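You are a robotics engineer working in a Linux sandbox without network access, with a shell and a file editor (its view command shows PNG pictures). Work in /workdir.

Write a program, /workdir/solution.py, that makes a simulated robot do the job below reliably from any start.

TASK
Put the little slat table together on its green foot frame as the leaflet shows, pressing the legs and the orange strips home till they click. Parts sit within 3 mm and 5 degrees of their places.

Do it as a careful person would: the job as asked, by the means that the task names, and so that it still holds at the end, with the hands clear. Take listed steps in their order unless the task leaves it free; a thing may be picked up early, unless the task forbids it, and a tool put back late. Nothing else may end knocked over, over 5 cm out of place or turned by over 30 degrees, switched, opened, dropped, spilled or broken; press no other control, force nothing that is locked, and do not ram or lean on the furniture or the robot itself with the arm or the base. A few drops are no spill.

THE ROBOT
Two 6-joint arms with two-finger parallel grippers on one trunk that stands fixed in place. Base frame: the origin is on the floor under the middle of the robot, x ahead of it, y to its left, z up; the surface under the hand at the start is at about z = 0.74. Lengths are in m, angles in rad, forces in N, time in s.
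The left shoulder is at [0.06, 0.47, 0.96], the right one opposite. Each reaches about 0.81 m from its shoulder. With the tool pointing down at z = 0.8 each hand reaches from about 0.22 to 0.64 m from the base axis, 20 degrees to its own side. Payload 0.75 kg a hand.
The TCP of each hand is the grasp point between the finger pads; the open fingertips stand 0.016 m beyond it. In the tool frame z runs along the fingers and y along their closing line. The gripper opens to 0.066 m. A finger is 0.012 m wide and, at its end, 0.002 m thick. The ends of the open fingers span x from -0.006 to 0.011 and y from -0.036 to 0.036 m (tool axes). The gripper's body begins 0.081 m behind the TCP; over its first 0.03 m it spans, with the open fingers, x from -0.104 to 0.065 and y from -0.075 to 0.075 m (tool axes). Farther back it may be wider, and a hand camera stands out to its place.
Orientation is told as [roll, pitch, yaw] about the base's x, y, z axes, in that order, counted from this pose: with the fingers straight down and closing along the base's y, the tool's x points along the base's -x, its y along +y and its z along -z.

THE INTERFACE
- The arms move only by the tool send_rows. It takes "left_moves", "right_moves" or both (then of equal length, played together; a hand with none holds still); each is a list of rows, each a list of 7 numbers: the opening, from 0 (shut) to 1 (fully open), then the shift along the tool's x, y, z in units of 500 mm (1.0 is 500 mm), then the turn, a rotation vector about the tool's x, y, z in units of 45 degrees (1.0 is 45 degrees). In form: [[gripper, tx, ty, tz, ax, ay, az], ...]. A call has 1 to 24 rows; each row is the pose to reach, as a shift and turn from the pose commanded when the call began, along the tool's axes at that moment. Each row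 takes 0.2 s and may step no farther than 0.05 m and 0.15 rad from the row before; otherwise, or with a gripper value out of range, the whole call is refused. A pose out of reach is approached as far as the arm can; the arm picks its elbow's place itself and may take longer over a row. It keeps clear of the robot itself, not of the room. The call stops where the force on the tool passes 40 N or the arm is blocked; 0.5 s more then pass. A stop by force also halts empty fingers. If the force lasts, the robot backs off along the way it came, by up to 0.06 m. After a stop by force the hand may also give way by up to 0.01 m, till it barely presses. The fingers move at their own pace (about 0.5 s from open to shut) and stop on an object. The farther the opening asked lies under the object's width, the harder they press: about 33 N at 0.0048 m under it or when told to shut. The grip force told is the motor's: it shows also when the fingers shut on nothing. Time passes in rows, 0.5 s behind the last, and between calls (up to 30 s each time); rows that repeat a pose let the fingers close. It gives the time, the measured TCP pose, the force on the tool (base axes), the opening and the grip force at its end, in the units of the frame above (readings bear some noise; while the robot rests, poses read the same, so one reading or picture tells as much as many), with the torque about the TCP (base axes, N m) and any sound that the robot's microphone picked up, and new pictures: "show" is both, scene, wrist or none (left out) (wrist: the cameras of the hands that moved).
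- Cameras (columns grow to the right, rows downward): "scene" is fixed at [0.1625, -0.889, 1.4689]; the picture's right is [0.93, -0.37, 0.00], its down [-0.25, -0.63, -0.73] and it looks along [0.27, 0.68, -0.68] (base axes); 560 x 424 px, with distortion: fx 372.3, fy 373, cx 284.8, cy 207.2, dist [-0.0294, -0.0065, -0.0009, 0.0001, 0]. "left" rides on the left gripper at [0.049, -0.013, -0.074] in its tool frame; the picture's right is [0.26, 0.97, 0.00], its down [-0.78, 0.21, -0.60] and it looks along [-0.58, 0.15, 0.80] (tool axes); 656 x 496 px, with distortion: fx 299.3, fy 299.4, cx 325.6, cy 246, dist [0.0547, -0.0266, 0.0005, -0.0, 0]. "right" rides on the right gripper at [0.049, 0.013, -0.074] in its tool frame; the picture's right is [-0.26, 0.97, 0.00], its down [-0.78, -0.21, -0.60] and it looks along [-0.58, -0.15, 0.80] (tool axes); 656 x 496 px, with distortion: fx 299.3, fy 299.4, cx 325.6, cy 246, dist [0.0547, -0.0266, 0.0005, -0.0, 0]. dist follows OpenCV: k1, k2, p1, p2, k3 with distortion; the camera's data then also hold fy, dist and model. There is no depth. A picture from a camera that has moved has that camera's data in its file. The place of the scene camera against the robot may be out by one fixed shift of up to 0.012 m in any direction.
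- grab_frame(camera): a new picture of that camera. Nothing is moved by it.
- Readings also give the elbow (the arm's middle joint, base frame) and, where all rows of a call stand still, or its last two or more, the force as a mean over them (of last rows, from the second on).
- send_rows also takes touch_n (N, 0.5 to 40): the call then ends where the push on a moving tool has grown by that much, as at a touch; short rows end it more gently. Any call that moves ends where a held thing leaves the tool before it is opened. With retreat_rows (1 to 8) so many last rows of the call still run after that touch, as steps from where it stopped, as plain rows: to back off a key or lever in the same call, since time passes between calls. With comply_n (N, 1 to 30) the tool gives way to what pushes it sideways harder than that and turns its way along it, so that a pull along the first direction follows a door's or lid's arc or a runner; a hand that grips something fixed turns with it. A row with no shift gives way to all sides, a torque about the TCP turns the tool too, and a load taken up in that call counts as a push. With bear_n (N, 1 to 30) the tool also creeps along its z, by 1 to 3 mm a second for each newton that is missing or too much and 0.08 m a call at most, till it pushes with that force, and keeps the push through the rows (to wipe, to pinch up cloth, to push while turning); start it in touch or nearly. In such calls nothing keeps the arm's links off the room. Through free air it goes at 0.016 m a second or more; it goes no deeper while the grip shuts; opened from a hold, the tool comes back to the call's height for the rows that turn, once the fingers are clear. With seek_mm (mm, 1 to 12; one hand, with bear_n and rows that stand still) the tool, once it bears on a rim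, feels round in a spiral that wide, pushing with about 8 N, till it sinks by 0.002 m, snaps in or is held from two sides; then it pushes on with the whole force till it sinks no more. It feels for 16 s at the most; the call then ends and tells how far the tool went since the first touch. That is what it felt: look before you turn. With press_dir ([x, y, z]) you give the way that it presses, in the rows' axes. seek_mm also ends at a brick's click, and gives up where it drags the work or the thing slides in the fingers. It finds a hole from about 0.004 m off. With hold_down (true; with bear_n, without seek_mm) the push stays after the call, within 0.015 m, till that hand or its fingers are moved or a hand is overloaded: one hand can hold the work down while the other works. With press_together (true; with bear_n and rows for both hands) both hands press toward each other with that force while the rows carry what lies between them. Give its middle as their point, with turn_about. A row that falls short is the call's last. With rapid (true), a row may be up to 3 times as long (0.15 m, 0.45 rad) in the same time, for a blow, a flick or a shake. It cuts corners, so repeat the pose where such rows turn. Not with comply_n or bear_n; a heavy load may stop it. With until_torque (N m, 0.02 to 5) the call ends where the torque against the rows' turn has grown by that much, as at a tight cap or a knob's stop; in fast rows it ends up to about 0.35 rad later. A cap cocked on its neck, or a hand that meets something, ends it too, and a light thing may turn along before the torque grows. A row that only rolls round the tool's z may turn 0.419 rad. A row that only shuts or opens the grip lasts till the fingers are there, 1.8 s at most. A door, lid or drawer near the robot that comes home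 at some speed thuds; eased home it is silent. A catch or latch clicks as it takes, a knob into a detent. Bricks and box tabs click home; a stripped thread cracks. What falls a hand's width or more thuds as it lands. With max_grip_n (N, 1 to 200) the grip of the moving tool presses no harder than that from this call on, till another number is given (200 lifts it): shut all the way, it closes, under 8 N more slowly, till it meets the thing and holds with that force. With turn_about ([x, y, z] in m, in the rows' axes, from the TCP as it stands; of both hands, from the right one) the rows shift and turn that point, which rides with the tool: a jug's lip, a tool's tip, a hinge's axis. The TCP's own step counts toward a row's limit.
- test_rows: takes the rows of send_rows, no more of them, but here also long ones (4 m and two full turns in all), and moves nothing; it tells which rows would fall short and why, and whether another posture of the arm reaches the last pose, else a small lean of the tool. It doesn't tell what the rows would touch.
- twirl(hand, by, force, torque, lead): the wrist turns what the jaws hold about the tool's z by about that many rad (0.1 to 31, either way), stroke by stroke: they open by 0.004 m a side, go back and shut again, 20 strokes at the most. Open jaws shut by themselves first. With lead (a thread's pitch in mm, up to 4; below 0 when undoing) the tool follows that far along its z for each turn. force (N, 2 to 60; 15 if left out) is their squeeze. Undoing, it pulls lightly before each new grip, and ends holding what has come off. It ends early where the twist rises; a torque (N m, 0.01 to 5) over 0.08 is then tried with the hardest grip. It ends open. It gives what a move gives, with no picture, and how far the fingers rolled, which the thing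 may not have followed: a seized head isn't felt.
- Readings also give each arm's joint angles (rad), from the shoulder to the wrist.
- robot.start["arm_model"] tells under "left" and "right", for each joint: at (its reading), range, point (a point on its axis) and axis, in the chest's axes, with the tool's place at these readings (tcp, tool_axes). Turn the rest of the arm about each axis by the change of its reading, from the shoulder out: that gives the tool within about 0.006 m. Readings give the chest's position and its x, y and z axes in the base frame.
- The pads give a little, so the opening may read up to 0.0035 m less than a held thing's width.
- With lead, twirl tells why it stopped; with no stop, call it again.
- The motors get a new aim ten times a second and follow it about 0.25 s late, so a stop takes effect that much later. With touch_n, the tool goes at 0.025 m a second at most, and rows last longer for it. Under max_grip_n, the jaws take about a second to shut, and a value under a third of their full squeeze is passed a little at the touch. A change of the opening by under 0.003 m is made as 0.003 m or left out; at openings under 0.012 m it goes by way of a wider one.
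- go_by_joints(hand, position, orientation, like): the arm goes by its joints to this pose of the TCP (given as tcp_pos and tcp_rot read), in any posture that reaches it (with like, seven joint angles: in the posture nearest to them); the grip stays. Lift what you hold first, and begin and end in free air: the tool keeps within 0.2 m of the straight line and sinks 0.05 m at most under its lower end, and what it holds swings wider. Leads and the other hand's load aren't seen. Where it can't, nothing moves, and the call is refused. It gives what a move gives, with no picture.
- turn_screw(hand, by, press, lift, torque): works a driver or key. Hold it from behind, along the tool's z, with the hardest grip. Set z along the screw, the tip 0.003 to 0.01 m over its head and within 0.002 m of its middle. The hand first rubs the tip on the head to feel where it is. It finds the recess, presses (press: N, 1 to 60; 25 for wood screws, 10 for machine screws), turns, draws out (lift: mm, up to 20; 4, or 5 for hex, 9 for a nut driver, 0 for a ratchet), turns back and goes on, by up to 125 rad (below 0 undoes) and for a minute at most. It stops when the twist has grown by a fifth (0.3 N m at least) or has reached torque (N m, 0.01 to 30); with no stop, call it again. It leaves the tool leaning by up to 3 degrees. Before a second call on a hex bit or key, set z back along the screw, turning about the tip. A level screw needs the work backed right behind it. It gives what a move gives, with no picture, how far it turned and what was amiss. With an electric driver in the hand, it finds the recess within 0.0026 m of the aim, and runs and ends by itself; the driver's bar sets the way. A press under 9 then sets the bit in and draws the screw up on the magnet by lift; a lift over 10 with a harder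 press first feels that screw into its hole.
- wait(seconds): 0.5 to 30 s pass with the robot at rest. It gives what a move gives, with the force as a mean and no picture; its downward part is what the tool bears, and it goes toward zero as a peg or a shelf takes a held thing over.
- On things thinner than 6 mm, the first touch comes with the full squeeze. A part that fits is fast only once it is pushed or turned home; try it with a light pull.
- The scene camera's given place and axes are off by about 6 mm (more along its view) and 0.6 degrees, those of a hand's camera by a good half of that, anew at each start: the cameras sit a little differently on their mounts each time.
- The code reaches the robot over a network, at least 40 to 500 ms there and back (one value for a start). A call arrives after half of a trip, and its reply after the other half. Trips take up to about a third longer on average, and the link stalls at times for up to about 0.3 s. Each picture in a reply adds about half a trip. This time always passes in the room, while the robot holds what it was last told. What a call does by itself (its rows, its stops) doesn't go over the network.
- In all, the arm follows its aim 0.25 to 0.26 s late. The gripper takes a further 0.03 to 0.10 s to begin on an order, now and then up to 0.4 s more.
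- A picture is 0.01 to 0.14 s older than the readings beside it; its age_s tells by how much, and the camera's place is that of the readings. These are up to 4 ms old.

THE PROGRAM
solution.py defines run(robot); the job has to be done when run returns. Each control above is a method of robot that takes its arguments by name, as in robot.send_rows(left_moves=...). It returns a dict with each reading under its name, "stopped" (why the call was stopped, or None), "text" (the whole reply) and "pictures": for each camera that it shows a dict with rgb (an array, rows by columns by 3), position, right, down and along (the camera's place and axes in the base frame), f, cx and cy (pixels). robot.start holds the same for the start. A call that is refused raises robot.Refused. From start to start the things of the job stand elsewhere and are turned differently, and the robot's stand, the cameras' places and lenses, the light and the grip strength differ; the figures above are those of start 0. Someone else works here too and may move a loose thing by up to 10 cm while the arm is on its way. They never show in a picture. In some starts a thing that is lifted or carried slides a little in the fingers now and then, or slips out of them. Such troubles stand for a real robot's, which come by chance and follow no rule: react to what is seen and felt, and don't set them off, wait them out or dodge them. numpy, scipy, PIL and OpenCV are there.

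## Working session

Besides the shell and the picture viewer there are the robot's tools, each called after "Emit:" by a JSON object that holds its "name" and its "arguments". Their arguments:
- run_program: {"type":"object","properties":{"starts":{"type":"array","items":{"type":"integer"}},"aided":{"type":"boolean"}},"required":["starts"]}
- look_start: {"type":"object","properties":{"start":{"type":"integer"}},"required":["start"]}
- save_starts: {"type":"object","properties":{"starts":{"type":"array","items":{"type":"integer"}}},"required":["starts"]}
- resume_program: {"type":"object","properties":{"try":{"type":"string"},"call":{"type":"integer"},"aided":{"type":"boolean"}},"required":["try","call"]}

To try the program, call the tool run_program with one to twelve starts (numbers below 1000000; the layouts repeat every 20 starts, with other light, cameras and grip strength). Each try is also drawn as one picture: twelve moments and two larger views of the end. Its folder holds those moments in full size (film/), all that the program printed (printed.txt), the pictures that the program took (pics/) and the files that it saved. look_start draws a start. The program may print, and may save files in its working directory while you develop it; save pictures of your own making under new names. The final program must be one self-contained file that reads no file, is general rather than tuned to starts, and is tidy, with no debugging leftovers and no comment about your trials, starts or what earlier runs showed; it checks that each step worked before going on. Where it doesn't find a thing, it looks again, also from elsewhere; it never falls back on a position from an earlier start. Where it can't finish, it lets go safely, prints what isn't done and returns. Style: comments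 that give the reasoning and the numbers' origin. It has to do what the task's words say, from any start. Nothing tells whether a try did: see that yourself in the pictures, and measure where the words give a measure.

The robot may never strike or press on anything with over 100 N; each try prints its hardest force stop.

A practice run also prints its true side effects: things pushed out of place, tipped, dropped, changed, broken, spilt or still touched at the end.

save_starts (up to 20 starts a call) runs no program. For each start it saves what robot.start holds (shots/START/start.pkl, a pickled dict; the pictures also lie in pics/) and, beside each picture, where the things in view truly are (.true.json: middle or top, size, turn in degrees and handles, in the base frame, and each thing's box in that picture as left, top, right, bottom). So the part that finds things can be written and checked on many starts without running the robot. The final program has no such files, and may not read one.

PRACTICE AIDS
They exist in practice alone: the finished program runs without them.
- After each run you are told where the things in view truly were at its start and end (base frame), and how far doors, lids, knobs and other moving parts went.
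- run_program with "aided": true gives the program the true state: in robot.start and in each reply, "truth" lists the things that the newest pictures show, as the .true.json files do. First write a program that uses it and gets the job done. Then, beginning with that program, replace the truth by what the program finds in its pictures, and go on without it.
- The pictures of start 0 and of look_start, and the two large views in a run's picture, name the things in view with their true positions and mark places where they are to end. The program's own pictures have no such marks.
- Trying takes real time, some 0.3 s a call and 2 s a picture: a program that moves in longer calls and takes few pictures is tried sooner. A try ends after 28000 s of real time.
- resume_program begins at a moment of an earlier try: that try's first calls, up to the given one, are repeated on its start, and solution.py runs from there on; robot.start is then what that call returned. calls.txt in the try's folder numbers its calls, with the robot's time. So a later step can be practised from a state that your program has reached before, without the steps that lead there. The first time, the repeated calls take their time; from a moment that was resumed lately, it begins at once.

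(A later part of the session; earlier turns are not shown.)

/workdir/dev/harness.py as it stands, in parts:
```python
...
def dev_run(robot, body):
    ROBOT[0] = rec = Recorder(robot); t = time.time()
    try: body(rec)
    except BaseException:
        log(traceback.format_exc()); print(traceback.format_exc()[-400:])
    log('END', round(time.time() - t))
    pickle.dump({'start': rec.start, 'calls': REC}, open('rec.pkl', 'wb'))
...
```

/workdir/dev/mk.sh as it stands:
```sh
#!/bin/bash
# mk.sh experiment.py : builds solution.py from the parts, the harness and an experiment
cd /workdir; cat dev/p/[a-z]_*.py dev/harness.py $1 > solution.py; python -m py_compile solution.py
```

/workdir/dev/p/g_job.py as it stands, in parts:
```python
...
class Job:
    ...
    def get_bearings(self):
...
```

Emit:
{"name": "run_program", "arguments": {"starts": [500,501,504,507,510,512,513,515,516,517,519,522]}}

```text
start 500: the program ran to its end; ended at 692 s after 558 calls; force stops 0; side effects: none; picture: runs/030_start500/film.png
truly, at the start (base frame, m): foot frame middle [0.511, -0.075, 0.757], turned 13.0 degrees; pegged rail middle [0.389, -0.305, 0.754], turned -111.0 degrees; pegged rail middle [0.454, -0.521, 0.754], turned -73.0 degrees; dark slat middle [0.516, 0.328, 0.756], turned -2.0 degrees; pale slat middle [0.518, 0.378, 0.756], turned -2.0 degrees; pale slat middle [0.515, 0.278, 0.756], turned -2.0 degrees; pale slat middle [0.513, 0.228, 0.756], turned -2.0 degrees; pale slat middle [0.51, 0.128, 0.756], turned -2.0 degrees; dark slat middle [0.511, 0.178, 0.756], turned -2.0 degrees; table leg middle [0.607, -0.28, 0.797], turned -112.0 degrees; table leg middle [0.588, -0.326, 0.797], turned -112.0 degrees; table leg middle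 [0.57, -0.373, 0.797], turned -112.0 degrees; table leg middle [0.551, -0.419, 0.797], turned -112.0 degrees; keeper strip middle [0.297, -0.06, 0.746], turned 26.0 degrees; keeper strip middle [0.296, -0.527, 0.746], turned -7.0 degrees; slat rest middle [0.514, 0.253, 0.746], turned -92.0 degrees
truly, at the end (base frame, m): foot frame middle [0.374, -0.08, 0.757], turned 119.0 degrees; pegged rail middle [0.42, -0.164, 0.856], turned 119.0 degrees; pegged rail middle [0.328, 0.003, 0.856], turned -61.0 degrees; dark slat middle [0.449, -0.039, 0.861], turned -61.0 degrees; pale slat middle [0.418, -0.056, 0.861], turned -61.0 degrees; pale slat middle [0.388, -0.072, 0.861], turned -61.0 degrees; pale slat middle [0.33, -0.105, 0.861], turned -61.0 degrees; pale slat middle [0.359, -0.088, 0.861], turned -61.0 degrees; dark slat middle [0.299, -0.121, 0.861], turned -61.0 degrees; table leg middle [0.359, -0.196, 0.803], turned -93.0 degrees; table leg middle [0.269, -0.029, 0.803], turned -75.0 degrees; table leg middle [0.479, -0.131, 0.803], turned -92.0 degrees; keeper strip middle [0.328, 0.003, 0.871], turned -61.0 degrees; keeper strip middle [0.42, -0.164, 0.871], turned 119.0 degrees; leg holder middle [0.578, -0.349, 0.753], turned -112.0 degrees; slat rest middle [0.514, 0.253, 0.746], turned -92.0 degrees

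start 501: the program ran to its end; ended at 940 s after 581 calls; force stops 0; side effects: none; picture: runs/030_start501/film.png
truly, at the start (base frame, m): foot frame middle [0.398, 0.109, 0.757], turned 109.0 degrees; pegged rail middle [0.368, -0.08, 0.754], turned -100.0 degrees; pegged rail middle [0.372, -0.224, 0.754], turned -84.0 degrees; dark slat middle [0.387, 0.499, 0.756], turned -6.0 degrees; pale slat middle [0.392, 0.549, 0.756], turned -6.0 degrees; pale slat middle [0.382, 0.449, 0.756], turned -6.0 degrees; pale slat middle [0.376, 0.399, 0.756], turned -6.0 degrees; pale slat middle [0.365, 0.3, 0.756], turned -6.0 degrees; dark slat middle [0.371, 0.35, 0.756], turned -6.0 degrees; table leg middle [0.587, -0.094, 0.797], turned -100.0 degrees; table leg middle [0.578, -0.143, 0.797], turned -100.0 degrees; table leg middle [0.569, -0.192, 0.797], turned -100.0 degrees; table leg middle [0.56, -0.242, 0.797], turned -100.0 degrees; keeper strip middle [0.384, -0.169, 0.746], turned -90.0 degrees; keeper strip middle [0.419, -0.402, 0.746], turned -6.0 degrees; slat rest middle [0.379, 0.424, 0.746], turned -96.0 degrees
truly, at the end (base frame, m): foot frame middle [0.388, 0.02, 0.757], turned 149.0 degrees; pegged rail middle [0.471, -0.029, 0.856], turned -31.0 degrees; pegged rail middle [0.307, 0.068, 0.856], turned -31.0 degrees; dark slat middle [0.346, -0.054, 0.861], turned -31.0 degrees; pale slat middle [0.363, -0.025, 0.861], turned -31.0 degrees; pale slat middle [0.415, 0.064, 0.861], turned -30.0 degrees; pale slat middle [0.397, 0.033, 0.861], turned -31.0 degrees; pale slat middle [0.38, 0.005, 0.861], turned -31.0 degrees; dark slat middle [0.432, 0.093, 0.861], turned -30.0 degrees; table leg middle [0.341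, 0.127, 0.803], turned -79.0 degrees; table leg middle [0.505, 0.03, 0.803], turned -123.0 degrees; keeper strip middle [0.307, 0.068, 0.871], turned -31.0 degrees; keeper strip middle [0.471, -0.029, 0.871], turned -30.0 degrees; slat rest middle [0.379, 0.424, 0.746], turned -96.0 degrees

start 504: the program ran to its end; ended at 841 s after 581 calls; force stops 0; side effects: none; picture: runs/030_start504/film.png
truly, at the start (base frame, m): foot frame middle [0.469, -0.09, 0.757], turned -92.0 degrees; pegged rail middle [0.42, -0.258, 0.754], turned -90.0 degrees; pegged rail middle [0.557, -0.565, 0.754], turned 85.0 degrees; dark slat middle [0.414, 0.287, 0.756], turned 11.0 degrees; pale slat middle [0.404, 0.336, 0.756], turned 11.0 degrees; pale slat middle [0.424, 0.237, 0.756], turned 11.0 degrees; pale slat middle [0.433, 0.188, 0.756], turned 11.0 degrees; pale slat middle [0.453, 0.09, 0.756], turned 11.0 degrees; dark slat middle [0.443, 0.139, 0.756], turned 11.0 degrees; table leg middle [0.625, -0.303, 0.797], turned -86.0 degrees; table leg middle [0.629, -0.353, 0.797], turned -86.0 degrees; table leg middle [0.633, -0.402, 0.797], turned -86.0 degrees; table leg middle [0.637, -0.452, 0.797], turned -86.0 degrees; keeper strip middle [0.477, -0.356, 0.746], turned -114.0 degrees; keeper strip middle [0.451, -0.447, 0.746], turned -99.0 degrees; leg holder middle [0.631, -0.378, 0.753], turned -86.0 degrees
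truly, at the end (base frame, m): foot frame middle [0.439, -0.129, 0.757], turned -62.0 degrees; pegged rail middle [0.394, -0.046, 0.856], turned -62.0 degrees; pegged rail middle [0.485, -0.213, 0.856], turned 119.0 degrees; dark slat middle [0.364, -0.17, 0.861], turned -61.0 degrees; pale slat middle [0.395, -0.153, 0.861], turned 119.0 degrees; pale slat middle [0.454, -0.122, 0.861], turned -61.0 degrees; pale slat middle [0.484, -0.104, 0.861], turned -61.0 degrees; pale slat middle [0.424, -0.137, 0.861], turned -61.0 degrees; dark slat middle [0.515, -0.088, 0.861], turned -61.0 degrees; table leg middle [0.424, -0.245, 0.803], turned -76.0 degrees; table leg middle [0.334, -0.078, 0.803], turned -32.0 degrees; table leg middle [0.544, -0.181, 0.803], turned -74.0 degrees; keeper strip middle [0.485, -0.213, 0.871], turned 119.0 degrees; keeper strip middle [0.394, -0.046, 0.871], turned -61.0 degrees; slat rest middle [0.428, 0.213, 0.746], turned -79.0 degrees; leg holder middle [0.628, -0.378, 0.753], turned -85.0 degrees

start 507: the program ran to its end; ended at 799 s after 555 calls; force stops 0; side effects: none; picture: runs/030_start507/film.png
truly, at the start (base frame, m): foot frame middle [0.435, -0.07, 0.757], turned -90.0 degrees; pegged rail middle [0.347, -0.526, 0.754], turned -44.0 degrees; pegged rail middle [0.325, -0.307, 0.754], turned -122.0 degrees; dark slat middle [0.417, 0.287, 0.756], turned -8.0 degrees; pale slat middle [0.425, 0.336, 0.756], turned -8.0 degrees; pale slat middle [0.41, 0.237, 0.756], turned -8.0 degrees; pale slat middle [0.403, 0.188, 0.756], turned -8.0 degrees; pale slat middle [0.389, 0.089, 0.756], turned -8.0 degrees; dark slat middle [0.396, 0.138, 0.756], turned -8.0 degrees; table leg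 middle [0.528, -0.287, 0.797], turned -93.0 degrees; table leg middle [0.525, -0.337, 0.797], turned -93.0 degrees; table leg middle [0.522, -0.387, 0.797], turned -93.0 degrees; table leg middle [0.519, -0.437, 0.797], turned -93.0 degrees; keeper strip middle [0.518, -0.209, 0.746], turned 90.0 degrees; keeper strip middle [0.64, -0.429, 0.746], turned -151.0 degrees; leg holder middle [0.524, -0.362, 0.753], turned -93.0 degrees
truly, at the end (base frame, m): foot frame middle [0.381, -0.105, 0.757], turned -60.0 degrees; pegged rail middle [0.334, -0.022, 0.856], turned -60.0 degrees; pegged rail middle [0.428, -0.187, 0.856], turned 120.0 degrees; dark slat middle [0.455, -0.061, 0.861], turned -60.0 degrees; pale slat middle [0.395, -0.096, 0.861], turned -61.0 degrees; pale slat middle [0.425, -0.078, 0.861], turned -60.0 degrees; pale slat middle [0.338, -0.13, 0.861], turned -60.0 degrees; pale slat middle [0.367, -0.112, 0.861], turned -60.0 degrees; dark slat middle [0.307, -0.147, 0.861], turned -60.0 degrees; table leg middle [0.369, -0.221, 0.803], turned -77.0 degrees; table leg middle [0.275, -0.056, 0.803], turned -61.0 degrees; table leg middle [0.487, -0.154, 0.803], turned -91.0 degrees; keeper strip middle [0.334, -0.022, 0.871], turned 120.0 degrees; keeper strip middle [0.428, -0.187, 0.871], turned -60.0 degrees; leg holder middle [0.521, -0.363, 0.753], turned -94.0 degrees; slat rest middle [0.407, 0.213, 0.746], turned -98.0 degrees

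start 510: the program ran to its end; ended at 249 s after 92 calls; force stops 0; side effects: none; picture: runs/030_start510/film.png
truly, at the start (base frame, m): foot frame middle [0.481, 0.019, 0.757], turned -100.0 degrees; pegged rail middle [0.398, -0.156, 0.754], turned -89.0 degrees; pegged rail middle [0.416, -0.504, 0.754], turned 102.0 degrees; dark slat middle [0.52, 0.398, 0.756], turned -15.0 degrees; pale slat middle [0.533, 0.446, 0.756], turned -15.0 degrees; pale slat middle [0.507, 0.35, 0.756], turned -15.0 degrees; pale slat middle [0.494, 0.301, 0.756], turned -15.0 degrees; pale slat middle [0.467, 0.205, 0.756], turned -15.0 degrees; dark slat middle [0.48, 0.253, 0.756], turned -15.0 degrees; table leg middle [0.568, -0.211, 0.797], turned -76.0 degrees; table leg middle [0.58, -0.26, 0.797], turned -76.0 degrees; table leg middle [0.592, -0.308, 0.797], turned -76.0 degrees; table leg middle [0.604, -0.357, 0.797], turned -76.0 degrees; keeper strip middle [0.415, -0.27, 0.746], turned -63.0 degrees; keeper strip middle [0.407, -0.4, 0.746], turned -64.0 degrees; leg holder middle [0.586, -0.284, 0.753], turned -76.0 degrees
truly, at the end (base frame, m): foot frame middle [0.481, 0.019, 0.757], turned -100.0 degrees; pegged rail middle [0.398, -0.156, 0.754], turned -89.0 degrees; pegged rail middle [0.416, -0.504, 0.754], turned 102.0 degrees; dark slat middle [0.52, 0.398, 0.756], turned -15.0 degrees; pale slat middle [0.533, 0.446, 0.756], turned -15.0 degrees; pale slat middle [0.507, 0.35, 0.756], turned -15.0 degrees; pale slat middle [0.494, 0.301, 0.756], turned -15.0 degrees; pale slat middle [0.467, 0.205, 0.756], turned -15.0 degrees; dark slat middle [0.48, 0.253, 0.756], turned -15.0 degrees; table leg middle [0.568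, -0.211, 0.797], turned -76.0 degrees; table leg middle [0.58, -0.26, 0.797], turned -76.0 degrees; table leg middle [0.592, -0.308, 0.797], turned -76.0 degrees; table leg middle [0.604, -0.357, 0.797], turned -76.0 degrees; keeper strip middle [0.415, -0.27, 0.746], turned -63.0 degrees; keeper strip middle [0.407, -0.4, 0.746], turned -64.0 degrees; slat rest middle [0.5, 0.325, 0.746], turned -105.0 degrees
Giving up: not all parts of the kit are to be seen. Not fitted: 4 x leg, 2 x rail, 2 x dark slat, 4 x pale slat, 2 x strip.

start 512: the program ran to its end; ended at 635 s after 540 calls; force stops 0; side effects: none; picture: runs/030_start512/film.png
truly, at the start (base frame, m): foot frame middle [0.492, 0.028, 0.757], turned -63.0 degrees; pegged rail middle [0.358, -0.154, 0.754], turned -90.0 degrees; pegged rail middle [0.371, -0.259, 0.754], turned -87.0 degrees; dark slat middle [0.4, 0.417, 0.756], turned -7.0 degrees; pale slat middle [0.406, 0.467, 0.756], turned -7.0 degrees; pale slat middle [0.394, 0.367, 0.756], turned -7.0 degrees; pale slat middle [0.388, 0.318, 0.756], turned -7.0 degrees; pale slat middle [0.376, 0.219, 0.756], turned -7.0 degrees; dark slat middle [0.382, 0.268, 0.756], turned -7.0 degrees; table leg middle [0.559, -0.2, 0.797], turned -97.0 degrees; table leg middle [0.553, -0.249, 0.797], turned -97.0 degrees; table leg middle [0.547, -0.299, 0.797], turned -97.0 degrees; table leg middle [0.541, -0.349, 0.797], turned -97.0 degrees; keeper strip middle [0.335, -0.199, 0.746], turned -88.0 degrees; keeper strip middle [0.428, -0.405, 0.746], turned -20.0 degrees; slat rest middle [0.391, 0.343, 0.746], turned -97.0 degrees
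truly, at the end (base frame, m): foot frame middle [0.401, 0.015, 0.757], turned -30.0 degrees; pegged rail middle [0.483, -0.034, 0.856], turned -30.0 degrees; pegged rail middle [0.319, 0.061, 0.856], turned -30.0 degrees; dark slat middle [0.359, -0.06, 0.861], turned -30.0 degrees; pale slat middle [0.376, -0.03, 0.861], turned -30.0 degrees; pale slat middle [0.41, 0.028, 0.861], turned -30.0 degrees; pale slat middle [0.393, -0.001, 0.861], turned -30.0 degrees; pale slat middle [0.427, 0.058, 0.861], turned -30.0 degrees; dark slat middle [0.445, 0.087, 0.861], turned -30.0 degrees; table leg middle [0.517, 0.026, 0.803], turned -47.0 degrees; table leg middle [0.353, 0.121, 0.803], turned -15.0 degrees; keeper strip middle [0.319, 0.061, 0.871], turned -30.0 degrees; keeper strip middle [0.483, -0.034, 0.871], turned -30.0 degrees; slat rest middle [0.391, 0.343, 0.746], turned -97.0 degrees; leg holder middle [0.548, -0.275, 0.753], turned -96.0 degrees

start 513: the program ran to its end; ended at 682 s after 515 calls; force stops 0; side effects: none; picture: runs/030_start513/film.png
truly, at the start (base frame, m): foot frame middle [0.339, -0.071, 0.757], turned -13.0 degrees; pegged rail middle [0.32, -0.249, 0.754], turned -100.0 degrees; pegged rail middle [0.299, -0.368, 0.754], turned -89.0 degrees; dark slat middle [0.345, 0.351, 0.756], turned 14.0 degrees; pale slat middle [0.333, 0.399, 0.756], turned 14.0 degrees; pale slat middle [0.357, 0.302, 0.756], turned 14.0 degrees; pale slat middle [0.369, 0.254, 0.756], turned 14.0 degrees; pale slat middle [0.393, 0.156, 0.756], turned 14.0 degrees; dark slat middle [0.381, 0.205, 0.756], turned 14.0 degrees; table leg middle [0.527, -0.291, 0.797], turned -91.0 degrees; table leg middle [0.527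, -0.341, 0.797], turned -91.0 degrees; table leg middle [0.526, -0.391, 0.797], turned -91.0 degrees; table leg middle [0.526, -0.441, 0.797], turned -91.0 degrees; keeper strip middle [0.278, -0.317, 0.746], turned -91.0 degrees; keeper strip middle [0.267, -0.499, 0.746], turned 166.0 degrees; slat rest middle [0.363, 0.278, 0.746], turned -76.0 degrees
truly, at the end (base frame, m): foot frame middle [0.327, -0.054, 0.757], turned 110.0 degrees; pegged rail middle [0.36, -0.143, 0.856], turned 110.0 degrees; pegged rail middle [0.294, 0.035, 0.856], turned -70.0 degrees; dark slat middle [0.406, -0.025, 0.861], turned -70.0 degrees; pale slat middle [0.312, -0.06, 0.861], turned -70.0 degrees; pale slat middle [0.343, -0.048, 0.861], turned -70.0 degrees; pale slat middle [0.374, -0.035, 0.861], turned -70.0 degrees; pale slat middle [0.278, -0.071, 0.861], turned 110.0 degrees; dark slat middle [0.246, -0.083, 0.861], turned -70.0 degrees; table leg middle [0.296, -0.167, 0.803], turned -55.0 degrees; table leg middle [0.423, -0.12, 0.803], turned -85.0 degrees; table leg middle [0.23, 0.012, 0.803], turned -40.0 degrees; keeper strip middle [0.294, 0.035, 0.871], turned 111.0 degrees; keeper strip middle [0.36, -0.143, 0.871], turned -69.0 degrees; slat rest middle [0.363, 0.278, 0.746], turned -76.0 degrees; leg holder middle [0.524, -0.366, 0.753], turned -91.0 degrees
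Fitting a rail: the right arm stopped: stopped in row 1 (right hand): the held thing left the tool; the commanded pose is now the measured one.

start 515: the program ran to its end; ended at 648 s after 538 calls; force stops 0; side effects: none; picture: runs/030_start515/film.png
truly, at the start (base frame, m): foot frame middle [0.456, -0.009, 0.757], turned -177.0 degrees; pegged rail middle [0.245, -0.082, 0.754], turned 37.0 degrees; pegged rail middle [0.557, -0.321, 0.754], turned -3.0 degrees; dark slat middle [0.341, 0.371, 0.756], turned 13.0 degrees; pale slat middle [0.33, 0.42, 0.756], turned 13.0 degrees; pale slat middle [0.352, 0.322, 0.756], turned 13.0 degrees; pale slat middle [0.363, 0.273, 0.756], turned 13.0 degrees; pale slat middle [0.385, 0.176, 0.756], turned 13.0 degrees; dark slat middle [0.374, 0.225, 0.756], turned 13.0 degrees; table leg middle [0.488, -0.181, 0.797], turned -88.0 degrees; table leg middle [0.489, -0.231, 0.797], turned -88.0 degrees; table leg middle [0.49, -0.281, 0.797], turned -88.0 degrees; table leg middle [0.492, -0.331, 0.797], turned -88.0 degrees; keeper strip middle [0.323, -0.221, 0.746], turned -83.0 degrees; keeper strip middle [0.281, -0.384, 0.746], turned -113.0 degrees; leg holder middle [0.49, -0.256, 0.753], turned -88.0 degrees
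truly, at the end (base frame, m): foot frame middle [0.431, 0.005, 0.757], turned 130.0 degrees; pegged rail middle [0.37, 0.079, 0.856], turned -50.0 degrees; pegged rail middle [0.492, -0.067, 0.856], turned -50.0 degrees; dark slat middle [0.366, -0.048, 0.861], turned -50.0 degrees; pale slat middle [0.418, -0.004, 0.861], turned -50.0 degrees; pale slat middle [0.47, 0.04, 0.861], turned -50.0 degrees; pale slat middle [0.392, -0.026, 0.861], turned -50.0 degrees; pale slat middle [0.444, 0.018, 0.861], turned -50.0 degrees; dark slat middle [0.496, 0.061, 0.861], turned -50.0 degrees; table leg middle [0.44, -0.111, 0.803], turned -81.0 degrees; keeper strip middle [0.323, -0.221, 0.746], turned -83.0 degrees; keeper strip middle [0.369, 0.079, 0.873], turned 130.0 degrees; slat rest middle [0.357, 0.298, 0.746], turned -77.0 degrees; leg holder middle [0.488, -0.256, 0.753], turned -89.0 degrees
Fitting a strip: it is not right down on its seat.
Fitting a strip: it is not right down on its seat.
Fitting a strip: the strip is not where it was.
Giving up: the strip cannot be brought within reach. Not fitted: 2 x strip.

start 516: the program ran to its end; ended at 852 s after 567 calls; force stops 0; side effects: none; picture: runs/030_start516/film.png
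truly, at the start (base frame, m): foot frame middle [0.303, -0.068, 0.757], turned 180.0 degrees; pegged rail middle [0.374, -0.213, 0.754], turned -90.0 degrees; pegged rail middle [0.337, -0.318, 0.754], turned -97.0 degrees; dark slat middle [0.365, 0.321, 0.756], turned -11.0 degrees; pale slat middle [0.375, 0.37, 0.756], turned -11.0 degrees; pale slat middle [0.356, 0.272, 0.756], turned -11.0 degrees; pale slat middle [0.346, 0.223, 0.756], turned -11.0 degrees; pale slat middle [0.328, 0.125, 0.756], turned -11.0 degrees; dark slat middle [0.337, 0.174, 0.756], turned -11.0 degrees; table leg middle [0.529, -0.129, 0.797], turned -87.0 degrees; table leg middle [0.532, -0.179, 0.797], turned -87.0 degrees; table leg middle [0.535, -0.229, 0.797], turned -87.0 degrees; table leg middle [0.537, -0.278, 0.797], turned -87.0 degrees; keeper strip middle [0.315, -0.265, 0.746], turned -91.0 degrees; keeper strip middle [0.401, -0.468, 0.746], turned -65.0 degrees; slat rest middle [0.351, 0.247, 0.746], turned -101.0 degrees
truly, at the end (base frame, m): foot frame middle [0.335, -0.068, 0.757], turned -72.0 degrees; pegged rail middle [0.306, 0.023, 0.856], turned -72.0 degrees; pegged rail middle [0.365, -0.158, 0.856], turned -72.0 degrees; dark slat middle [0.417, -0.041, 0.861], turned -72.0 degrees; pale slat middle [0.385, -0.052, 0.861], turned -72.0 degrees; pale slat middle [0.352, -0.061, 0.861], turned -72.0 degrees; pale slat middle [0.319, -0.072, 0.861], turned -72.0 degrees; pale slat middle [0.288, -0.083, 0.861], turned -72.0 degrees; dark slat middle [0.255, -0.095, 0.861], turned -72.0 degrees; table leg middle [0.3, -0.18, 0.803], turned -85.0 degrees; table leg middle [0.429, -0.138, 0.803], turned -103.0 degrees; table leg middle [0.241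, 0.001, 0.803], turned -42.0 degrees; keeper strip middle [0.365, -0.158, 0.871], turned 108.0 degrees; keeper strip middle [0.306, 0.023, 0.871], turned -72.0 degrees; slat rest middle [0.351, 0.248, 0.746], turned -101.0 degrees; leg holder middle [0.531, -0.205, 0.753], turned -87.0 degrees

start 517: the program ran to its end; ended at 679 s after 520 calls; force stops 0; side effects: none; picture: runs/030_start517/film.png
truly, at the start (base frame, m): foot frame middle [0.412, -0.018, 0.757], turned 20.0 degrees; pegged rail middle [0.288, -0.207, 0.754], turned -101.0 degrees; pegged rail middle [0.3, -0.353, 0.754], turned -97.0 degrees; dark slat middle [0.436, 0.373, 0.756], turned -11.0 degrees; pale slat middle [0.445, 0.422, 0.756], turned -11.0 degrees; pale slat middle [0.427, 0.323, 0.756], turned -11.0 degrees; pale slat middle [0.417, 0.274, 0.756], turned -11.0 degrees; pale slat middle [0.398, 0.176, 0.756], turned -11.0 degrees; dark slat middle [0.408, 0.225, 0.756], turned -11.0 degrees; table leg middle [0.541, -0.211, 0.797], turned -99.0 degrees; table leg middle [0.533, -0.26, 0.797], turned -99.0 degrees; table leg middle [0.525, -0.31, 0.797], turned -99.0 degrees; table leg middle [0.517, -0.359, 0.797], turned -99.0 degrees; keeper strip middle [0.341, -0.274, 0.746], turned -89.0 degrees; keeper strip middle [0.312, -0.471, 0.746], turned 71.0 degrees; slat rest middle [0.422, 0.299, 0.746], turned -101.0 degrees
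truly, at the end (base frame, m): foot frame middle [0.358, -0.014, 0.757], turned -30.0 degrees; pegged rail middle [0.441, -0.063, 0.856], turned 150.0 degrees; pegged rail middle [0.276, 0.032, 0.856], turned -30.0 degrees; dark slat middle [0.316, -0.09, 0.861], turned -30.0 degrees; pale slat middle [0.332, -0.06, 0.861], turned -30.0 degrees; pale slat middle [0.367, -0.001, 0.861], turned -30.0 degrees; pale slat middle [0.35, -0.029, 0.861], turned -30.0 degrees; pale slat middle [0.384, 0.029, 0.861], turned 150.0 degrees; dark slat middle [0.401, 0.059, 0.861], turned -30.0 degrees; table leg middle [0.31, 0.092, 0.803], turned -75.0 degrees; table leg middle [0.475, -0.003, 0.803], turned -91.0 degrees; keeper strip middle [0.441, -0.063, 0.871], turned -30.0 degrees; keeper strip middle [0.276, 0.032, 0.872], turned 150.0 degrees; slat rest middle [0.422, 0.299, 0.746], turned -101.0 degrees; leg holder middle [0.527, -0.286, 0.753], turned -99.0 degrees
Fitting a strip: the right arm stopped: stopped in row 1 (right hand): the held thing left the tool; the commanded pose is now the measured one.

start 519: the program ran to its end; ended at 234 s after 95 calls; force stops 0; side effects: none; picture: runs/030_start519/film.png
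truly, at the start (base frame, m): foot frame middle [0.414, 0.071, 0.757], turned -80.0 degrees; pegged rail middle [0.322, -0.111, 0.754], turned -83.0 degrees; pegged rail middle [0.337, -0.249, 0.754], turned -83.0 degrees; dark slat middle [0.329, 0.462, 0.756], turned 4.0 degrees; pale slat middle [0.326, 0.512, 0.756], turned 4.0 degrees; pale slat middle [0.332, 0.412, 0.756], turned 4.0 degrees; pale slat middle [0.335, 0.363, 0.756], turned 4.0 degrees; pale slat middle [0.342, 0.263, 0.756], turned 4.0 degrees; dark slat middle [0.338, 0.313, 0.756], turned 4.0 degrees; table leg middle [0.515, -0.133, 0.797], turned -86.0 degrees; table leg middle [0.519, -0.183, 0.797], turned -86.0 degrees; table leg middle [0.523, -0.232, 0.797], turned -86.0 degrees; table leg middle [0.526, -0.282, 0.797], turned -86.0 degrees; keeper strip middle [0.275, -0.188, 0.746], turned -91.0 degrees; keeper strip middle [0.341, -0.379, 0.746], turned -121.0 degrees; leg holder middle [0.521, -0.208, 0.753], turned -86.0 degrees
truly, at the end (base frame, m): foot frame middle [0.414, 0.071, 0.757], turned -80.0 degrees; pegged rail middle [0.322, -0.111, 0.754], turned -83.0 degrees; pegged rail middle [0.337, -0.249, 0.754], turned -83.0 degrees; dark slat middle [0.329, 0.462, 0.756], turned 4.0 degrees; pale slat middle [0.326, 0.512, 0.756], turned 4.0 degrees; pale slat middle [0.332, 0.412, 0.756], turned 4.0 degrees; pale slat middle [0.335, 0.363, 0.756], turned 4.0 degrees; pale slat middle [0.342, 0.263, 0.756], turned 4.0 degrees; dark slat middle [0.338, 0.313, 0.756], turned 4.0 degrees; table leg middle [0.515, -0.133, 0.797], turned -86.0 degrees; table leg middle [0.519, -0.183, 0.797], turned -86.0 degrees; table leg middle [0.523, -0.232, 0.797], turned -86.0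 degrees; table leg middle [0.526, -0.282, 0.797], turned -86.0 degrees; keeper strip middle [0.275, -0.188, 0.746], turned -91.0 degrees; keeper strip middle [0.341, -0.379, 0.746], turned -121.0 degrees; slat rest middle [0.334, 0.387, 0.746], turned -86.0 degrees
Giving up: not all parts of the kit are to be seen. Not fitted: 4 x leg, 2 x rail, 2 x dark slat, 4 x pale slat, 2 x strip.

start 522: the program ran to its end; ended at 829 s after 643 calls; force stops 0; side effects: none; picture: runs/030_start522/film.png
truly, at the start (base frame, m): foot frame middle [0.472, -0.014, 0.757], turned 94.0 degrees; pegged rail middle [0.393, -0.429, 0.754], turned -98.0 degrees; pegged rail middle [0.363, -0.327, 0.754], turned -93.0 degrees; dark slat middle [0.37, 0.381, 0.756], turned 6.0 degrees; pale slat middle [0.365, 0.431, 0.756], turned 6.0 degrees; pale slat middle [0.375, 0.331, 0.756], turned 6.0 degrees; pale slat middle [0.38, 0.281, 0.756], turned 6.0 degrees; pale slat middle [0.39, 0.182, 0.756], turned 6.0 degrees; dark slat middle [0.385, 0.232, 0.756], turned 6.0 degrees; table leg middle [0.566, -0.174, 0.797], turned -94.0 degrees; table leg middle [0.563, -0.224, 0.797], turned -94.0 degrees; table leg middle [0.559, -0.274, 0.797], turned -94.0 degrees; table leg middle [0.555, -0.323, 0.797], turned -94.0 degrees; keeper strip middle [0.291, -0.143, 0.746], turned 160.0 degrees; keeper strip middle [0.338, -0.376, 0.746], turned -89.0 degrees; slat rest middle [0.377, 0.306, 0.746], turned -84.0 degrees
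truly, at the end (base frame, m): foot frame middle [0.447, -0.017, 0.757], turned 130.0 degrees; pegged rail middle [0.509, -0.09, 0.856], turned -50.0 degrees; pegged rail middle [0.386, 0.055, 0.856], turned -50.0 degrees; dark slat middle [0.382, -0.072, 0.861], turned -50.0 degrees; pale slat middle [0.461, -0.007, 0.861], turned -50.0 degrees; pale slat middle [0.487, 0.015, 0.861], turned -50.0 degrees; pale slat middle [0.409, -0.05, 0.861], turned -50.0 degrees; pale slat middle [0.435, -0.028, 0.861], turned -50.0 degrees; dark slat middle [0.512, 0.037, 0.861], turned -50.0 degrees; table leg middle [0.456, -0.133, 0.803], turned -80.0 degrees; keeper strip middle [0.386, 0.055, 0.871], turned 130.0 degrees; keeper strip middle [0.509, -0.09, 0.871], turned -50.0 degrees; slat rest middle [0.377, 0.306, 0.746], turned -84.0 degrees; leg holder middle [0.558, -0.249, 0.753], turned -93.0 degrees
Fitting a dark slat: the left arm stopped: stopped in row 4 (left hand): the held thing left the tool; the commanded pose is now the measured one.
Fitting a pale slat: the left arm stopped: stopped in row 5 (left hand): the held thing left the tool; the commanded pose is now the measured one.
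Fitting a pale slat: the left arm stopped: stopped in row 4 (left hand): the held thing left the tool; the commanded pose is now the measured one.
Fitting a strip: it is not right down on its seat.
Fitting a strip: it is not right down on its seat.
```

```bash
cd /workdir && ls runs/030_start510 runs/030_start510/pics | head -30; python - <<'EOF'
import cv2,glob,numpy as np
rows=[]
for r in ('510','519'):
    fs=sorted(glob.glob(f'/workdir/runs/030_start{r}/pics/*left.png'))[1:5]+sorted(glob.glob(f'/workdir/runs/030_start{r}/pics/*right.png'))[1:5]
    ims=[cv2.resize(cv2.imread(f),(400,302),interpolation=cv2.INTER_AREA) for f in fs]
    rows+= [np.hstack(ims[:4]),np.hstack(ims[4:])]
cv2.imwrite('/tmp/a.png',np.vstack(rows))
EOF
cat > dev/xf.py <<'EOF'
def body(robot):
    job=Job(robot);job.get_bearings()
def run(robot): dev_run(robot, body)
EOF
bash dev/mk.sh dev/xf.py
```

```text
runs/030_start510:
calls.txt
film
film.png
pics
printed.txt
solution.py

runs/030_start510/pics:
000_left.json
000_left.png
000_right.json
000_right.png
000_scene.json
000_scene.png
010_right.json
010_right.png
012_right.json
012_right.png
015_right.json
015_right.png
017_right.json
017_right.png
020_right.json
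020_right.png
022_right.json
022_right.png
025_right.json
025_right.png
029_left.json
```

View /tmp/a.png

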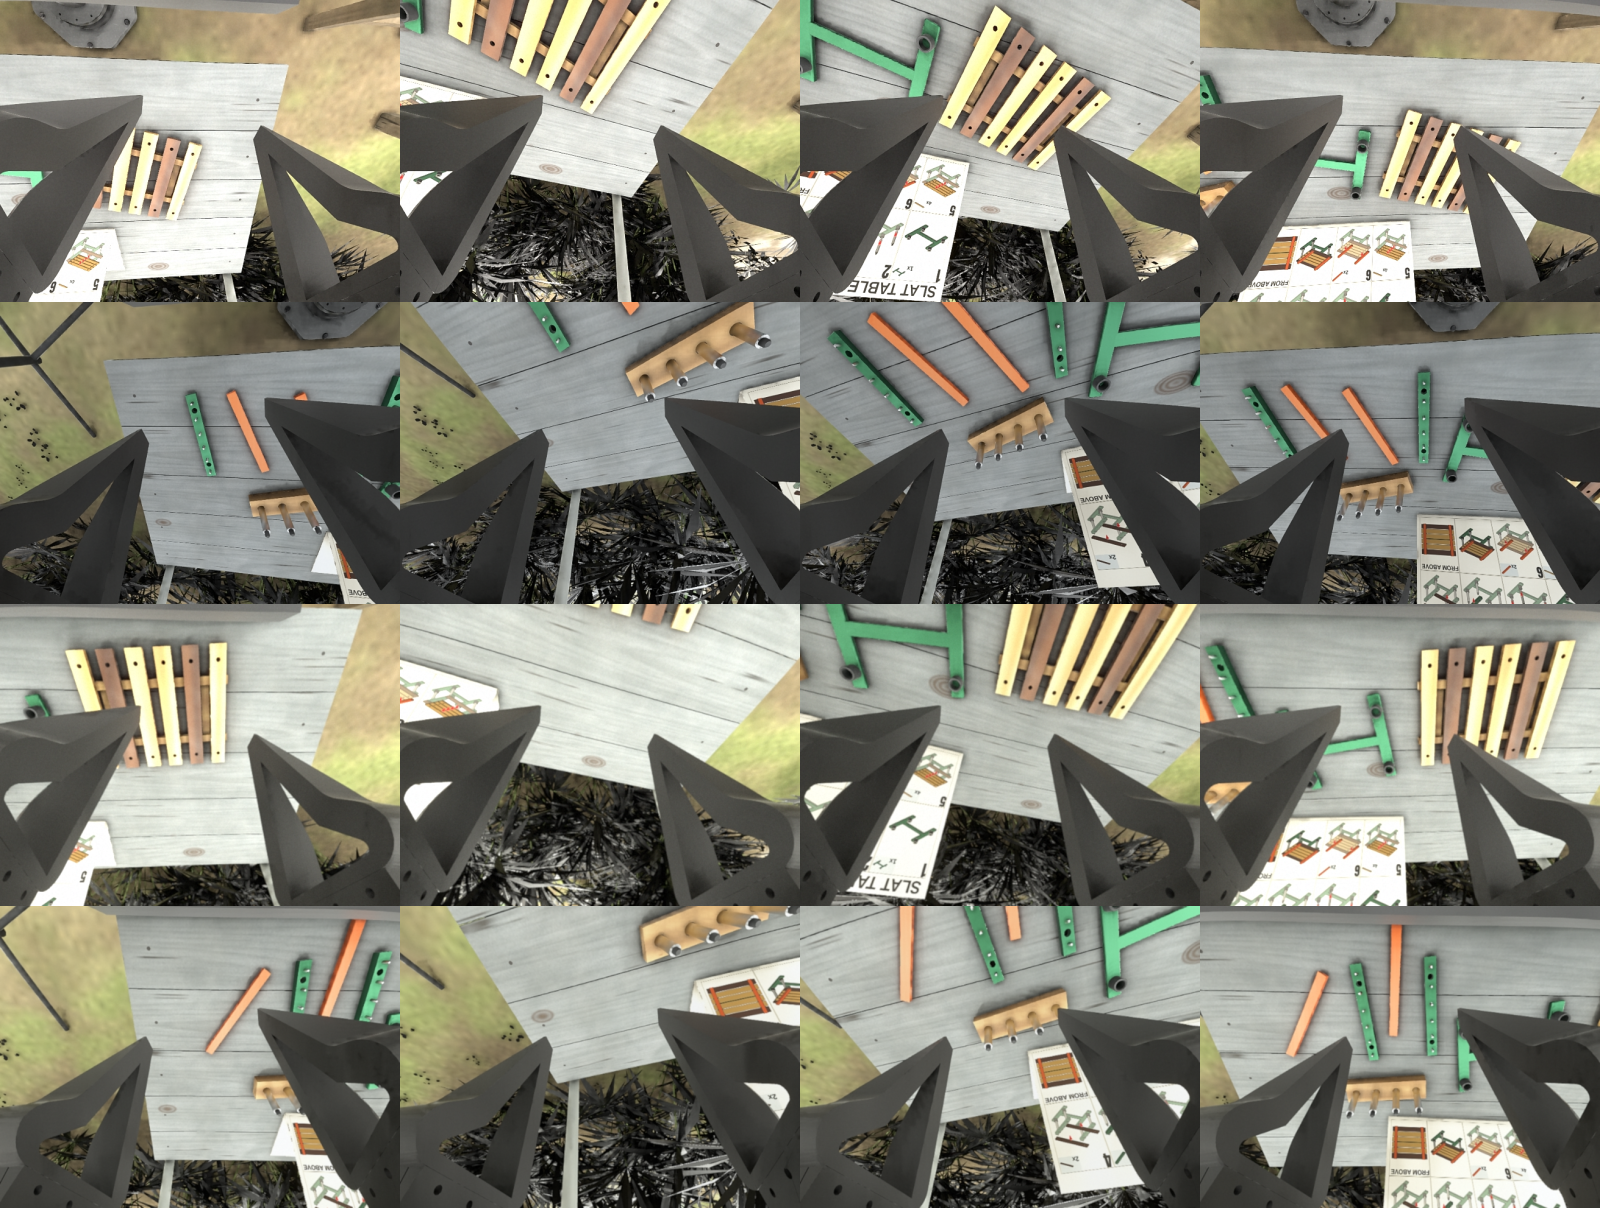

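Emit:
{"name": "resume_program", "arguments": {"try": "030_start510", "call": 1}}

```text
start 510: the program ran to its end; ended at 64 s after 35 calls; force stops 0; side effects: none; picture: runs/031_start510/film.png
truly, at the start (base frame, m): foot frame middle [0.481, 0.019, 0.757], turned -100.0 degrees; pegged rail middle [0.398, -0.156, 0.754], turned -89.0 degrees; pegged rail middle [0.416, -0.504, 0.754], turned 102.0 degrees; dark slat middle [0.52, 0.398, 0.756], turned -15.0 degrees; pale slat middle [0.533, 0.446, 0.756], turned -15.0 degrees; pale slat middle [0.507, 0.35, 0.756], turned -15.0 degrees; pale slat middle [0.494, 0.301, 0.756], turned -15.0 degrees; pale slat middle [0.467, 0.205, 0.756], turned -15.0 degrees; dark slat middle [0.48, 0.253, 0.756], turned -15.0 degrees; table leg middle [0.568, -0.211, 0.797], turned -76.0 degrees; table leg middle [0.58, -0.26, 0.797], turned -76.0 degrees; table leg middle [0.592, -0.308, 0.797], turned -76.0 degrees; table leg middle [0.604, -0.357, 0.797], turned -76.0 degrees; keeper strip middle [0.415, -0.27, 0.746], turned -63.0 degrees; keeper strip middle [0.407, -0.4, 0.746], turned -64.0 degrees; leg holder middle [0.586, -0.284, 0.753], turned -76.0 degrees
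truly, at the end (base frame, m): foot frame middle [0.481, 0.019, 0.757], turned -100.0 degrees; pegged rail middle [0.398, -0.156, 0.754], turned -89.0 degrees; pegged rail middle [0.416, -0.504, 0.754], turned 102.0 degrees; dark slat middle [0.52, 0.398, 0.756], turned -15.0 degrees; pale slat middle [0.533, 0.446, 0.756], turned -15.0 degrees; pale slat middle [0.507, 0.35, 0.756], turned -15.0 degrees; pale slat middle [0.494, 0.301, 0.756], turned -15.0 degrees; pale slat middle [0.467, 0.205, 0.756], turned -15.0 degrees; dark slat middle [0.48, 0.253, 0.756], turned -15.0 degrees; table leg middle [0.568, -0.211, 0.797], turned -76.0 degrees; table leg middle [0.58, -0.26, 0.797], turned -76.0 degrees; table leg middle [0.592, -0.308, 0.797], turned -76.0 degrees; table leg middle [0.604, -0.357, 0.797], turned -76.0 degrees; keeper strip middle [0.415, -0.27, 0.746], turned -63.0 degrees; keeper strip middle [0.407, -0.4, 0.746], turned -64.0 degrees; slat rest middle [0.5, 0.325, 0.746], turned -105.0 degrees
```

Emit:
{"name": "resume_program", "arguments": {"try": "030_start519", "call": 1}}

```text
start 519: the program ran to its end; ended at 214 s after 94 calls; force stops 0; side effects: none; picture: runs/032_start519/film.png
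truly, at the start (base frame, m): foot frame middle [0.414, 0.071, 0.757], turned -80.0 degrees; pegged rail middle [0.322, -0.111, 0.754], turned -83.0 degrees; pegged rail middle [0.337, -0.249, 0.754], turned -83.0 degrees; dark slat middle [0.329, 0.462, 0.756], turned 4.0 degrees; pale slat middle [0.326, 0.512, 0.756], turned 4.0 degrees; pale slat middle [0.332, 0.412, 0.756], turned 4.0 degrees; pale slat middle [0.335, 0.363, 0.756], turned 4.0 degrees; pale slat middle [0.342, 0.263, 0.756], turned 4.0 degrees; dark slat middle [0.338, 0.313, 0.756], turned 4.0 degrees; table leg middle [0.515, -0.133, 0.797], turned -86.0 degrees; table leg middle [0.519, -0.183, 0.797], turned -86.0 degrees; table leg middle [0.523, -0.232, 0.797], turned -86.0 degrees; table leg middle [0.526, -0.282, 0.797], turned -86.0 degrees; keeper strip middle [0.275, -0.188, 0.746], turned -91.0 degrees; keeper strip middle [0.341, -0.379, 0.746], turned -121.0 degrees; leg holder middle [0.521, -0.208, 0.753], turned -86.0 degrees
truly, at the end (base frame, m): foot frame middle [0.414, 0.071, 0.757], turned -80.0 degrees; pegged rail middle [0.322, -0.111, 0.754], turned -83.0 degrees; pegged rail middle [0.337, -0.249, 0.754], turned -83.0 degrees; dark slat middle [0.329, 0.462, 0.756], turned 4.0 degrees; pale slat middle [0.326, 0.512, 0.756], turned 4.0 degrees; pale slat middle [0.332, 0.412, 0.756], turned 4.0 degrees; pale slat middle [0.335, 0.363, 0.756], turned 4.0 degrees; pale slat middle [0.342, 0.263, 0.756], turned 4.0 degrees; dark slat middle [0.338, 0.313, 0.756], turned 4.0 degrees; table leg middle [0.515, -0.133, 0.797], turned -86.0 degrees; table leg middle [0.519, -0.183, 0.797], turned -86.0 degrees; table leg middle [0.523, -0.232, 0.797], turned -86.0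 degrees; table leg middle [0.526, -0.282, 0.797], turned -86.0 degrees; keeper strip middle [0.275, -0.188, 0.746], turned -91.0 degrees; keeper strip middle [0.341, -0.379, 0.746], turned -121.0 degrees; slat rest middle [0.334, 0.387, 0.746], turned -86.0 degrees
eback (most recent call last):
  File "solution.py", line 1856, in dev_run
    try: body(rec)
         ~~~~^^^^^
  File "solution.py", line 1873, in body
    job=Job(robot);job.get_bearings()
                   ~~~~~~~~~~~~~~~~^^
  File "solution.py", line 1343, in get_bearings
    raise Trouble("not all parts of the kit are to be seen")
<run_path>.Trouble: not all parts of the kit are to be seen
```

```bash
cd /workdir && for r in runs/031_start510 runs/032_start519; do grep -v "errors" $r/log.txt | cut -c1-120 | head -70; done
```

```text
#35 top [001]
#35 search rail 0.89 [412.0 -504.0] 12 4 
#35 search rail 0.71 [397.0 -153.0] 178 5 
#35 search pale slat 0.89 [493.0 300.0] 164 5 
#35 search pale slat 0.88 [505.0 348.0] 164 5 
#35 search pale slat 0.77 [535.0 444.0] 164 4 
#35 search pale slat 0.68 [469.0 201.0] 164 6 
#35 search leg holder 0.81 [589.0 -285.0] 102 5 
#35 search strip 0.97 [412.0 -270.0] 26 4 
#35 search strip 0.94 [406.0 -399.0] 28 4 
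#35 search dark slat 0.69 [520.0 396.0] 164 4 
#35 search dark slat 0.59 [481.0 249.0] 166 4 
#35 CHECKPOINT 
#35 END 73 
#37 top [001]
#37 search rail 0.9 [337.0 -246.0] 8 3 
#37 search rail 0.78 [322.0 -105.0] 8 6 
#37 search pale slat 0.67 [340.0 267.0] 4 6 
#37 search pale slat 0.35 [511.0 -198.0] 96 1 
#37 search pale slat 0.33 [328.0 -366.0] 148 0 
#37 search leg holder 0.36 [184.0 -687.0] 74 0 
#37 search leg holder 0.41 [247.0 -687.0] 74 0 
#37 search leg holder 0.41 [310.0 -687.0] 74 0 
#37 search strip 0.94 [277.0 -186.0] 0 3 
#37 search strip 0.68 [541.0 -201.0] 96 0 
#37 search strip 0.6 [307.0 408.0] 2 0 
#37 search strip 0.48 [346.0 375.0] 4 0 
#37 search dark slat 0.67 [337.0 315.0] 4 5 
#37 search dark slat 0.64 [325.0 465.0] 4 4 
#54 top [002]
#54 search rail 0.84 [337.0 -246.0] 8 5 
#54 search rail 0.77 [322.0 -108.0] 6 7 
#54 search pale slat 0.4 [328.0 408.0] 0 5 
#54 search pale slat 0.36 [514.0 -213.0] 96 3 
#54 search leg holder 0.36 [253.0 -708.0] 168 0 
#54 search leg holder 0.36 [457.0 -696.0] 4 0 
#54 search leg holder 0.31 [268.0 -621.0] 4 0 
#54 search strip 0.98 [277.0 -186.0] 178 5 
#54 search strip 0.97 [343.0 -378.0] 150 5 
#54 search dark slat 0.84 [325.0 465.0] 4 5 
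#54 search dark slat 0.75 [337.0 315.0] 4 6 
#94 top [003]
#94 search rail 0.89 [337.0 -246.0] 8 9 
#94 search rail 0.86 [322.0 -108.0] 6 13 
#94 search pale slat 0.67 [340.0 264.0] 4 11 
#94 search pale slat 0.52 [331.0 366.0] 4 10 
#94 search pale slat 0.43 [511.0 -189.0] 92 3 
#94 search pale slat 0.42 [331.0 411.0] 0 9 
#94 search leg holder 0.31 [190.0 -669.0] 50 0 
#94 search leg holder 0.39 [271.0 -669.0] 50 0 
#94 search leg holder 0.45 [349.0 -669.0] 50 0 
#94 search strip 0.92 [340.0 -375.0] 150 9 
#94 search strip 0.89 [286.0 -186.0] 178 9 
#94 search dark slat 0.82 [325.0 465.0] 4 8 
#94 search dark slat 0.68 [337.0 315.0] 4 9 
#94 Traceback (most recent call last):
  File "solution.py", line 1856, in dev_run
    try: body(rec)
         ~~~~^^^^^
  File "solution.py", line 1873, in body
    job=Job(robot);job.get_bearings()
                   ~~~~~~~~~~~~~~~~^^
  File "solution.py", line 1343, in get_bearings
    raise Trouble("not all parts of the kit are to be seen")
<run_path>.Trouble: not all parts of the kit are to be seen
 
#94 END 218 
```

```bash
cd /workdir && python - <<'EOF'
import cv2,numpy as np
ims=[cv2.imread(f'runs/032_start519/dbg/{n:03d}.jpg') for n in (1,3)]+[cv2.imread('runs/031_start510/dbg/001.jpg')]
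cv2.imwrite('/tmp/a.png',np.vstack(ims))
EOF
```

```text
(no output)
```

View /tmp/a.png

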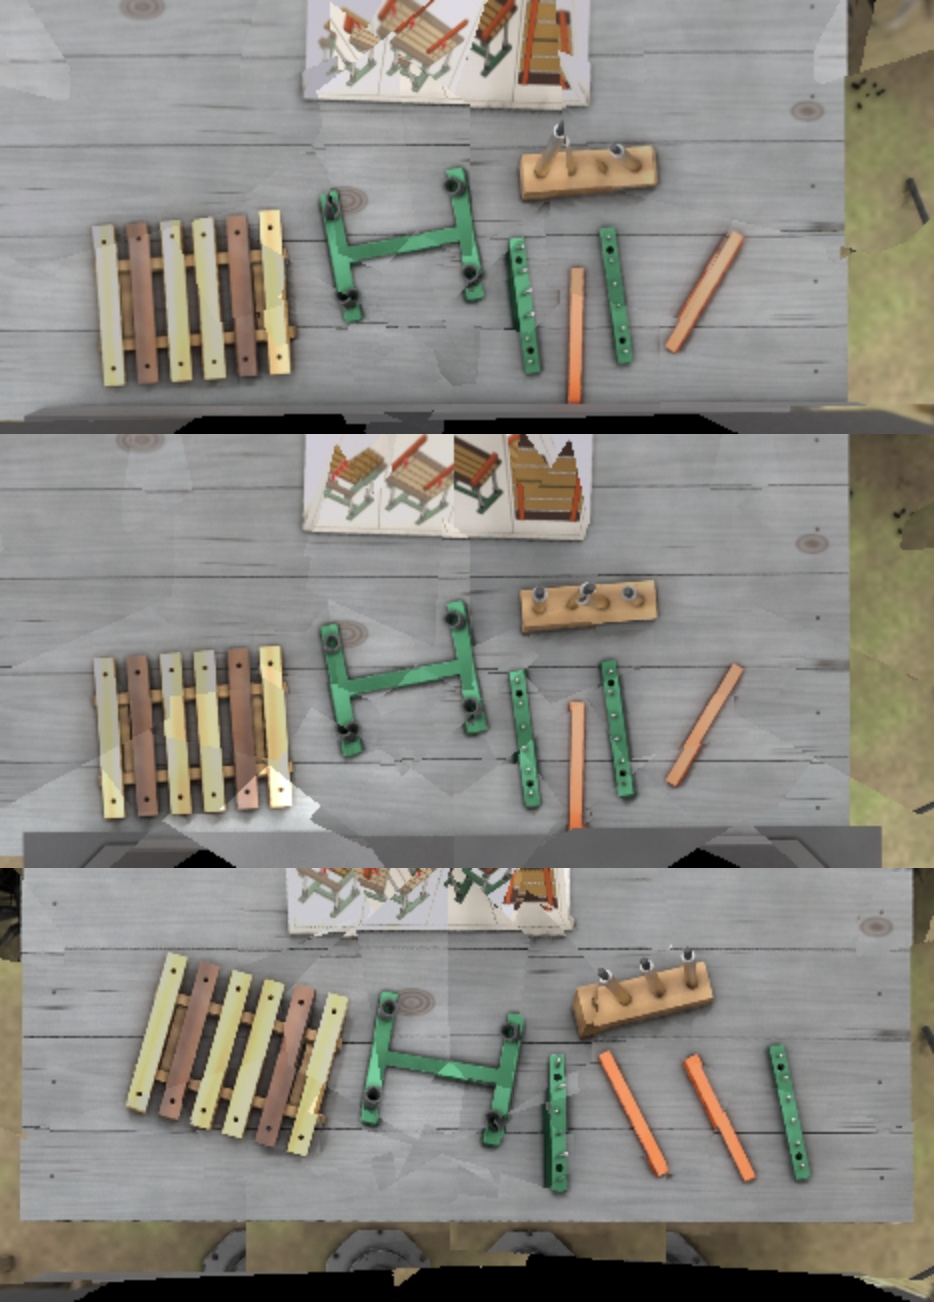

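```bash
cd /workdir && head -12 runs/030_start510/calls.txt | cut -c1-200; cat runs/030_start510/pics/010_right.json; ls runs/030_start510/pics | grep png | tr '\n' ' '; python - <<'EOF'
import cv2,numpy as np,glob
for f in sorted(glob.glob('/workdir/runs/030_start519/pics/*left.png'))[1:8]:
    im=cv2.imread(f)[:,:,::-1].reshape(-1,3)
    s=im[im[:,1]>235]
    print(f[-12:],len(s),np.histogram(s[:,1],[235,240,245,248,250,252,254,256])[0],np.percentile(s,[25,50,75],axis=0).tolist())
EOF
```

```text
1 0.9 s send_rows
2 1.8 s go_by_joints
3 5.4 s send_rows
4 6.3 s send_rows
5 7.2 s go_by_joints
6 10.3 s send_rows
7 12.1 s send_rows
8 12.2 s grab_frame
9 15.3 s send_rows
10 15.4 s grab_frame
11 18.2 s send_rows
12 18.4 s grab_frame
{"position": [0.241, -0.4569, 1.1307], "right": [-0.0001, 0.9991, -0.0416], "down": [0.8898, 0.0191, 0.4558], "along": [0.4562, -0.037, -0.889], "f": 299.3, "cx": 325.6, "cy": 246.0, "fy": 299.4, "dist": [0.0547, -0.0266, 0.0005, -0.0, 0], "model": "radial", "age_s": 0.02}000_left.png 000_right.png 000_scene.png 010_right.png 012_right.png 015_right.png 017_right.png 020_right.png 022_right.png 025_right.png 029_left.png 031_left.png 034_left.png 037_left.png 039_left.png 042_left.png 044_left.png 047_left.png 049_left.png 052_left.png 054_left.png 058_right.png 061_right.png 063_right.png 066_right.png 070_left.png 073_left.png 075_left.png 079_left.png 081_left.png 083_left.png 086_left.png 088_left.png 090_left.png 094_right.png 096_right.png 099_right.png 101_right.png 103_right.png 106_right.png 108_right.png 110_right.png 113_right.png 031_left.png 43494 [ 9960  7694  2275   857   727  3266 18715] [[235.0, 240.0, 205.0], [253.0, 252.0, 227.0], [255.0, 255.0, 234.0]]
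033_left.png 49531 [15768 14201  4748  1890  1153  1892  9879] [[233.0, 239.0, 227.0], [237.0, 242.0, 231.0], [246.0, 250.0, 238.0]]
036_left.png 31495 [ 2428  2954  1835  1472  1925  4093 16788] [[254.0, 248.0, 190.0], [255.0, 254.0, 237.0], [255.0, 255.0, 249.0]]
038_left.png 43038 [ 2711  2191   807   562   785  4981 31001] [[254.0, 253.0, 207.0], [255.0, 255.0, 239.0], [255.0, 255.0, 254.0]]
041_left.png 25356 [  640   700   396   265   438  3144 19773] [[254.0, 254.0, 248.0], [255.0, 255.0, 254.0], [255.0, 255.0, 255.0]]
043_left.png 34516 [ 1049  1381   926   937  1190  4177 24856] [[254.0, 253.0, 228.0], [255.0, 255.0, 240.0], [255.0, 255.0, 251.0]]
046_left.png 47431 [ 1115  1554  1100   965  1412  6352 34933] [[254.0, 253.0, 214.0], [255.0, 255.0, 242.0], [255.0, 255.0, 253.0]]
```

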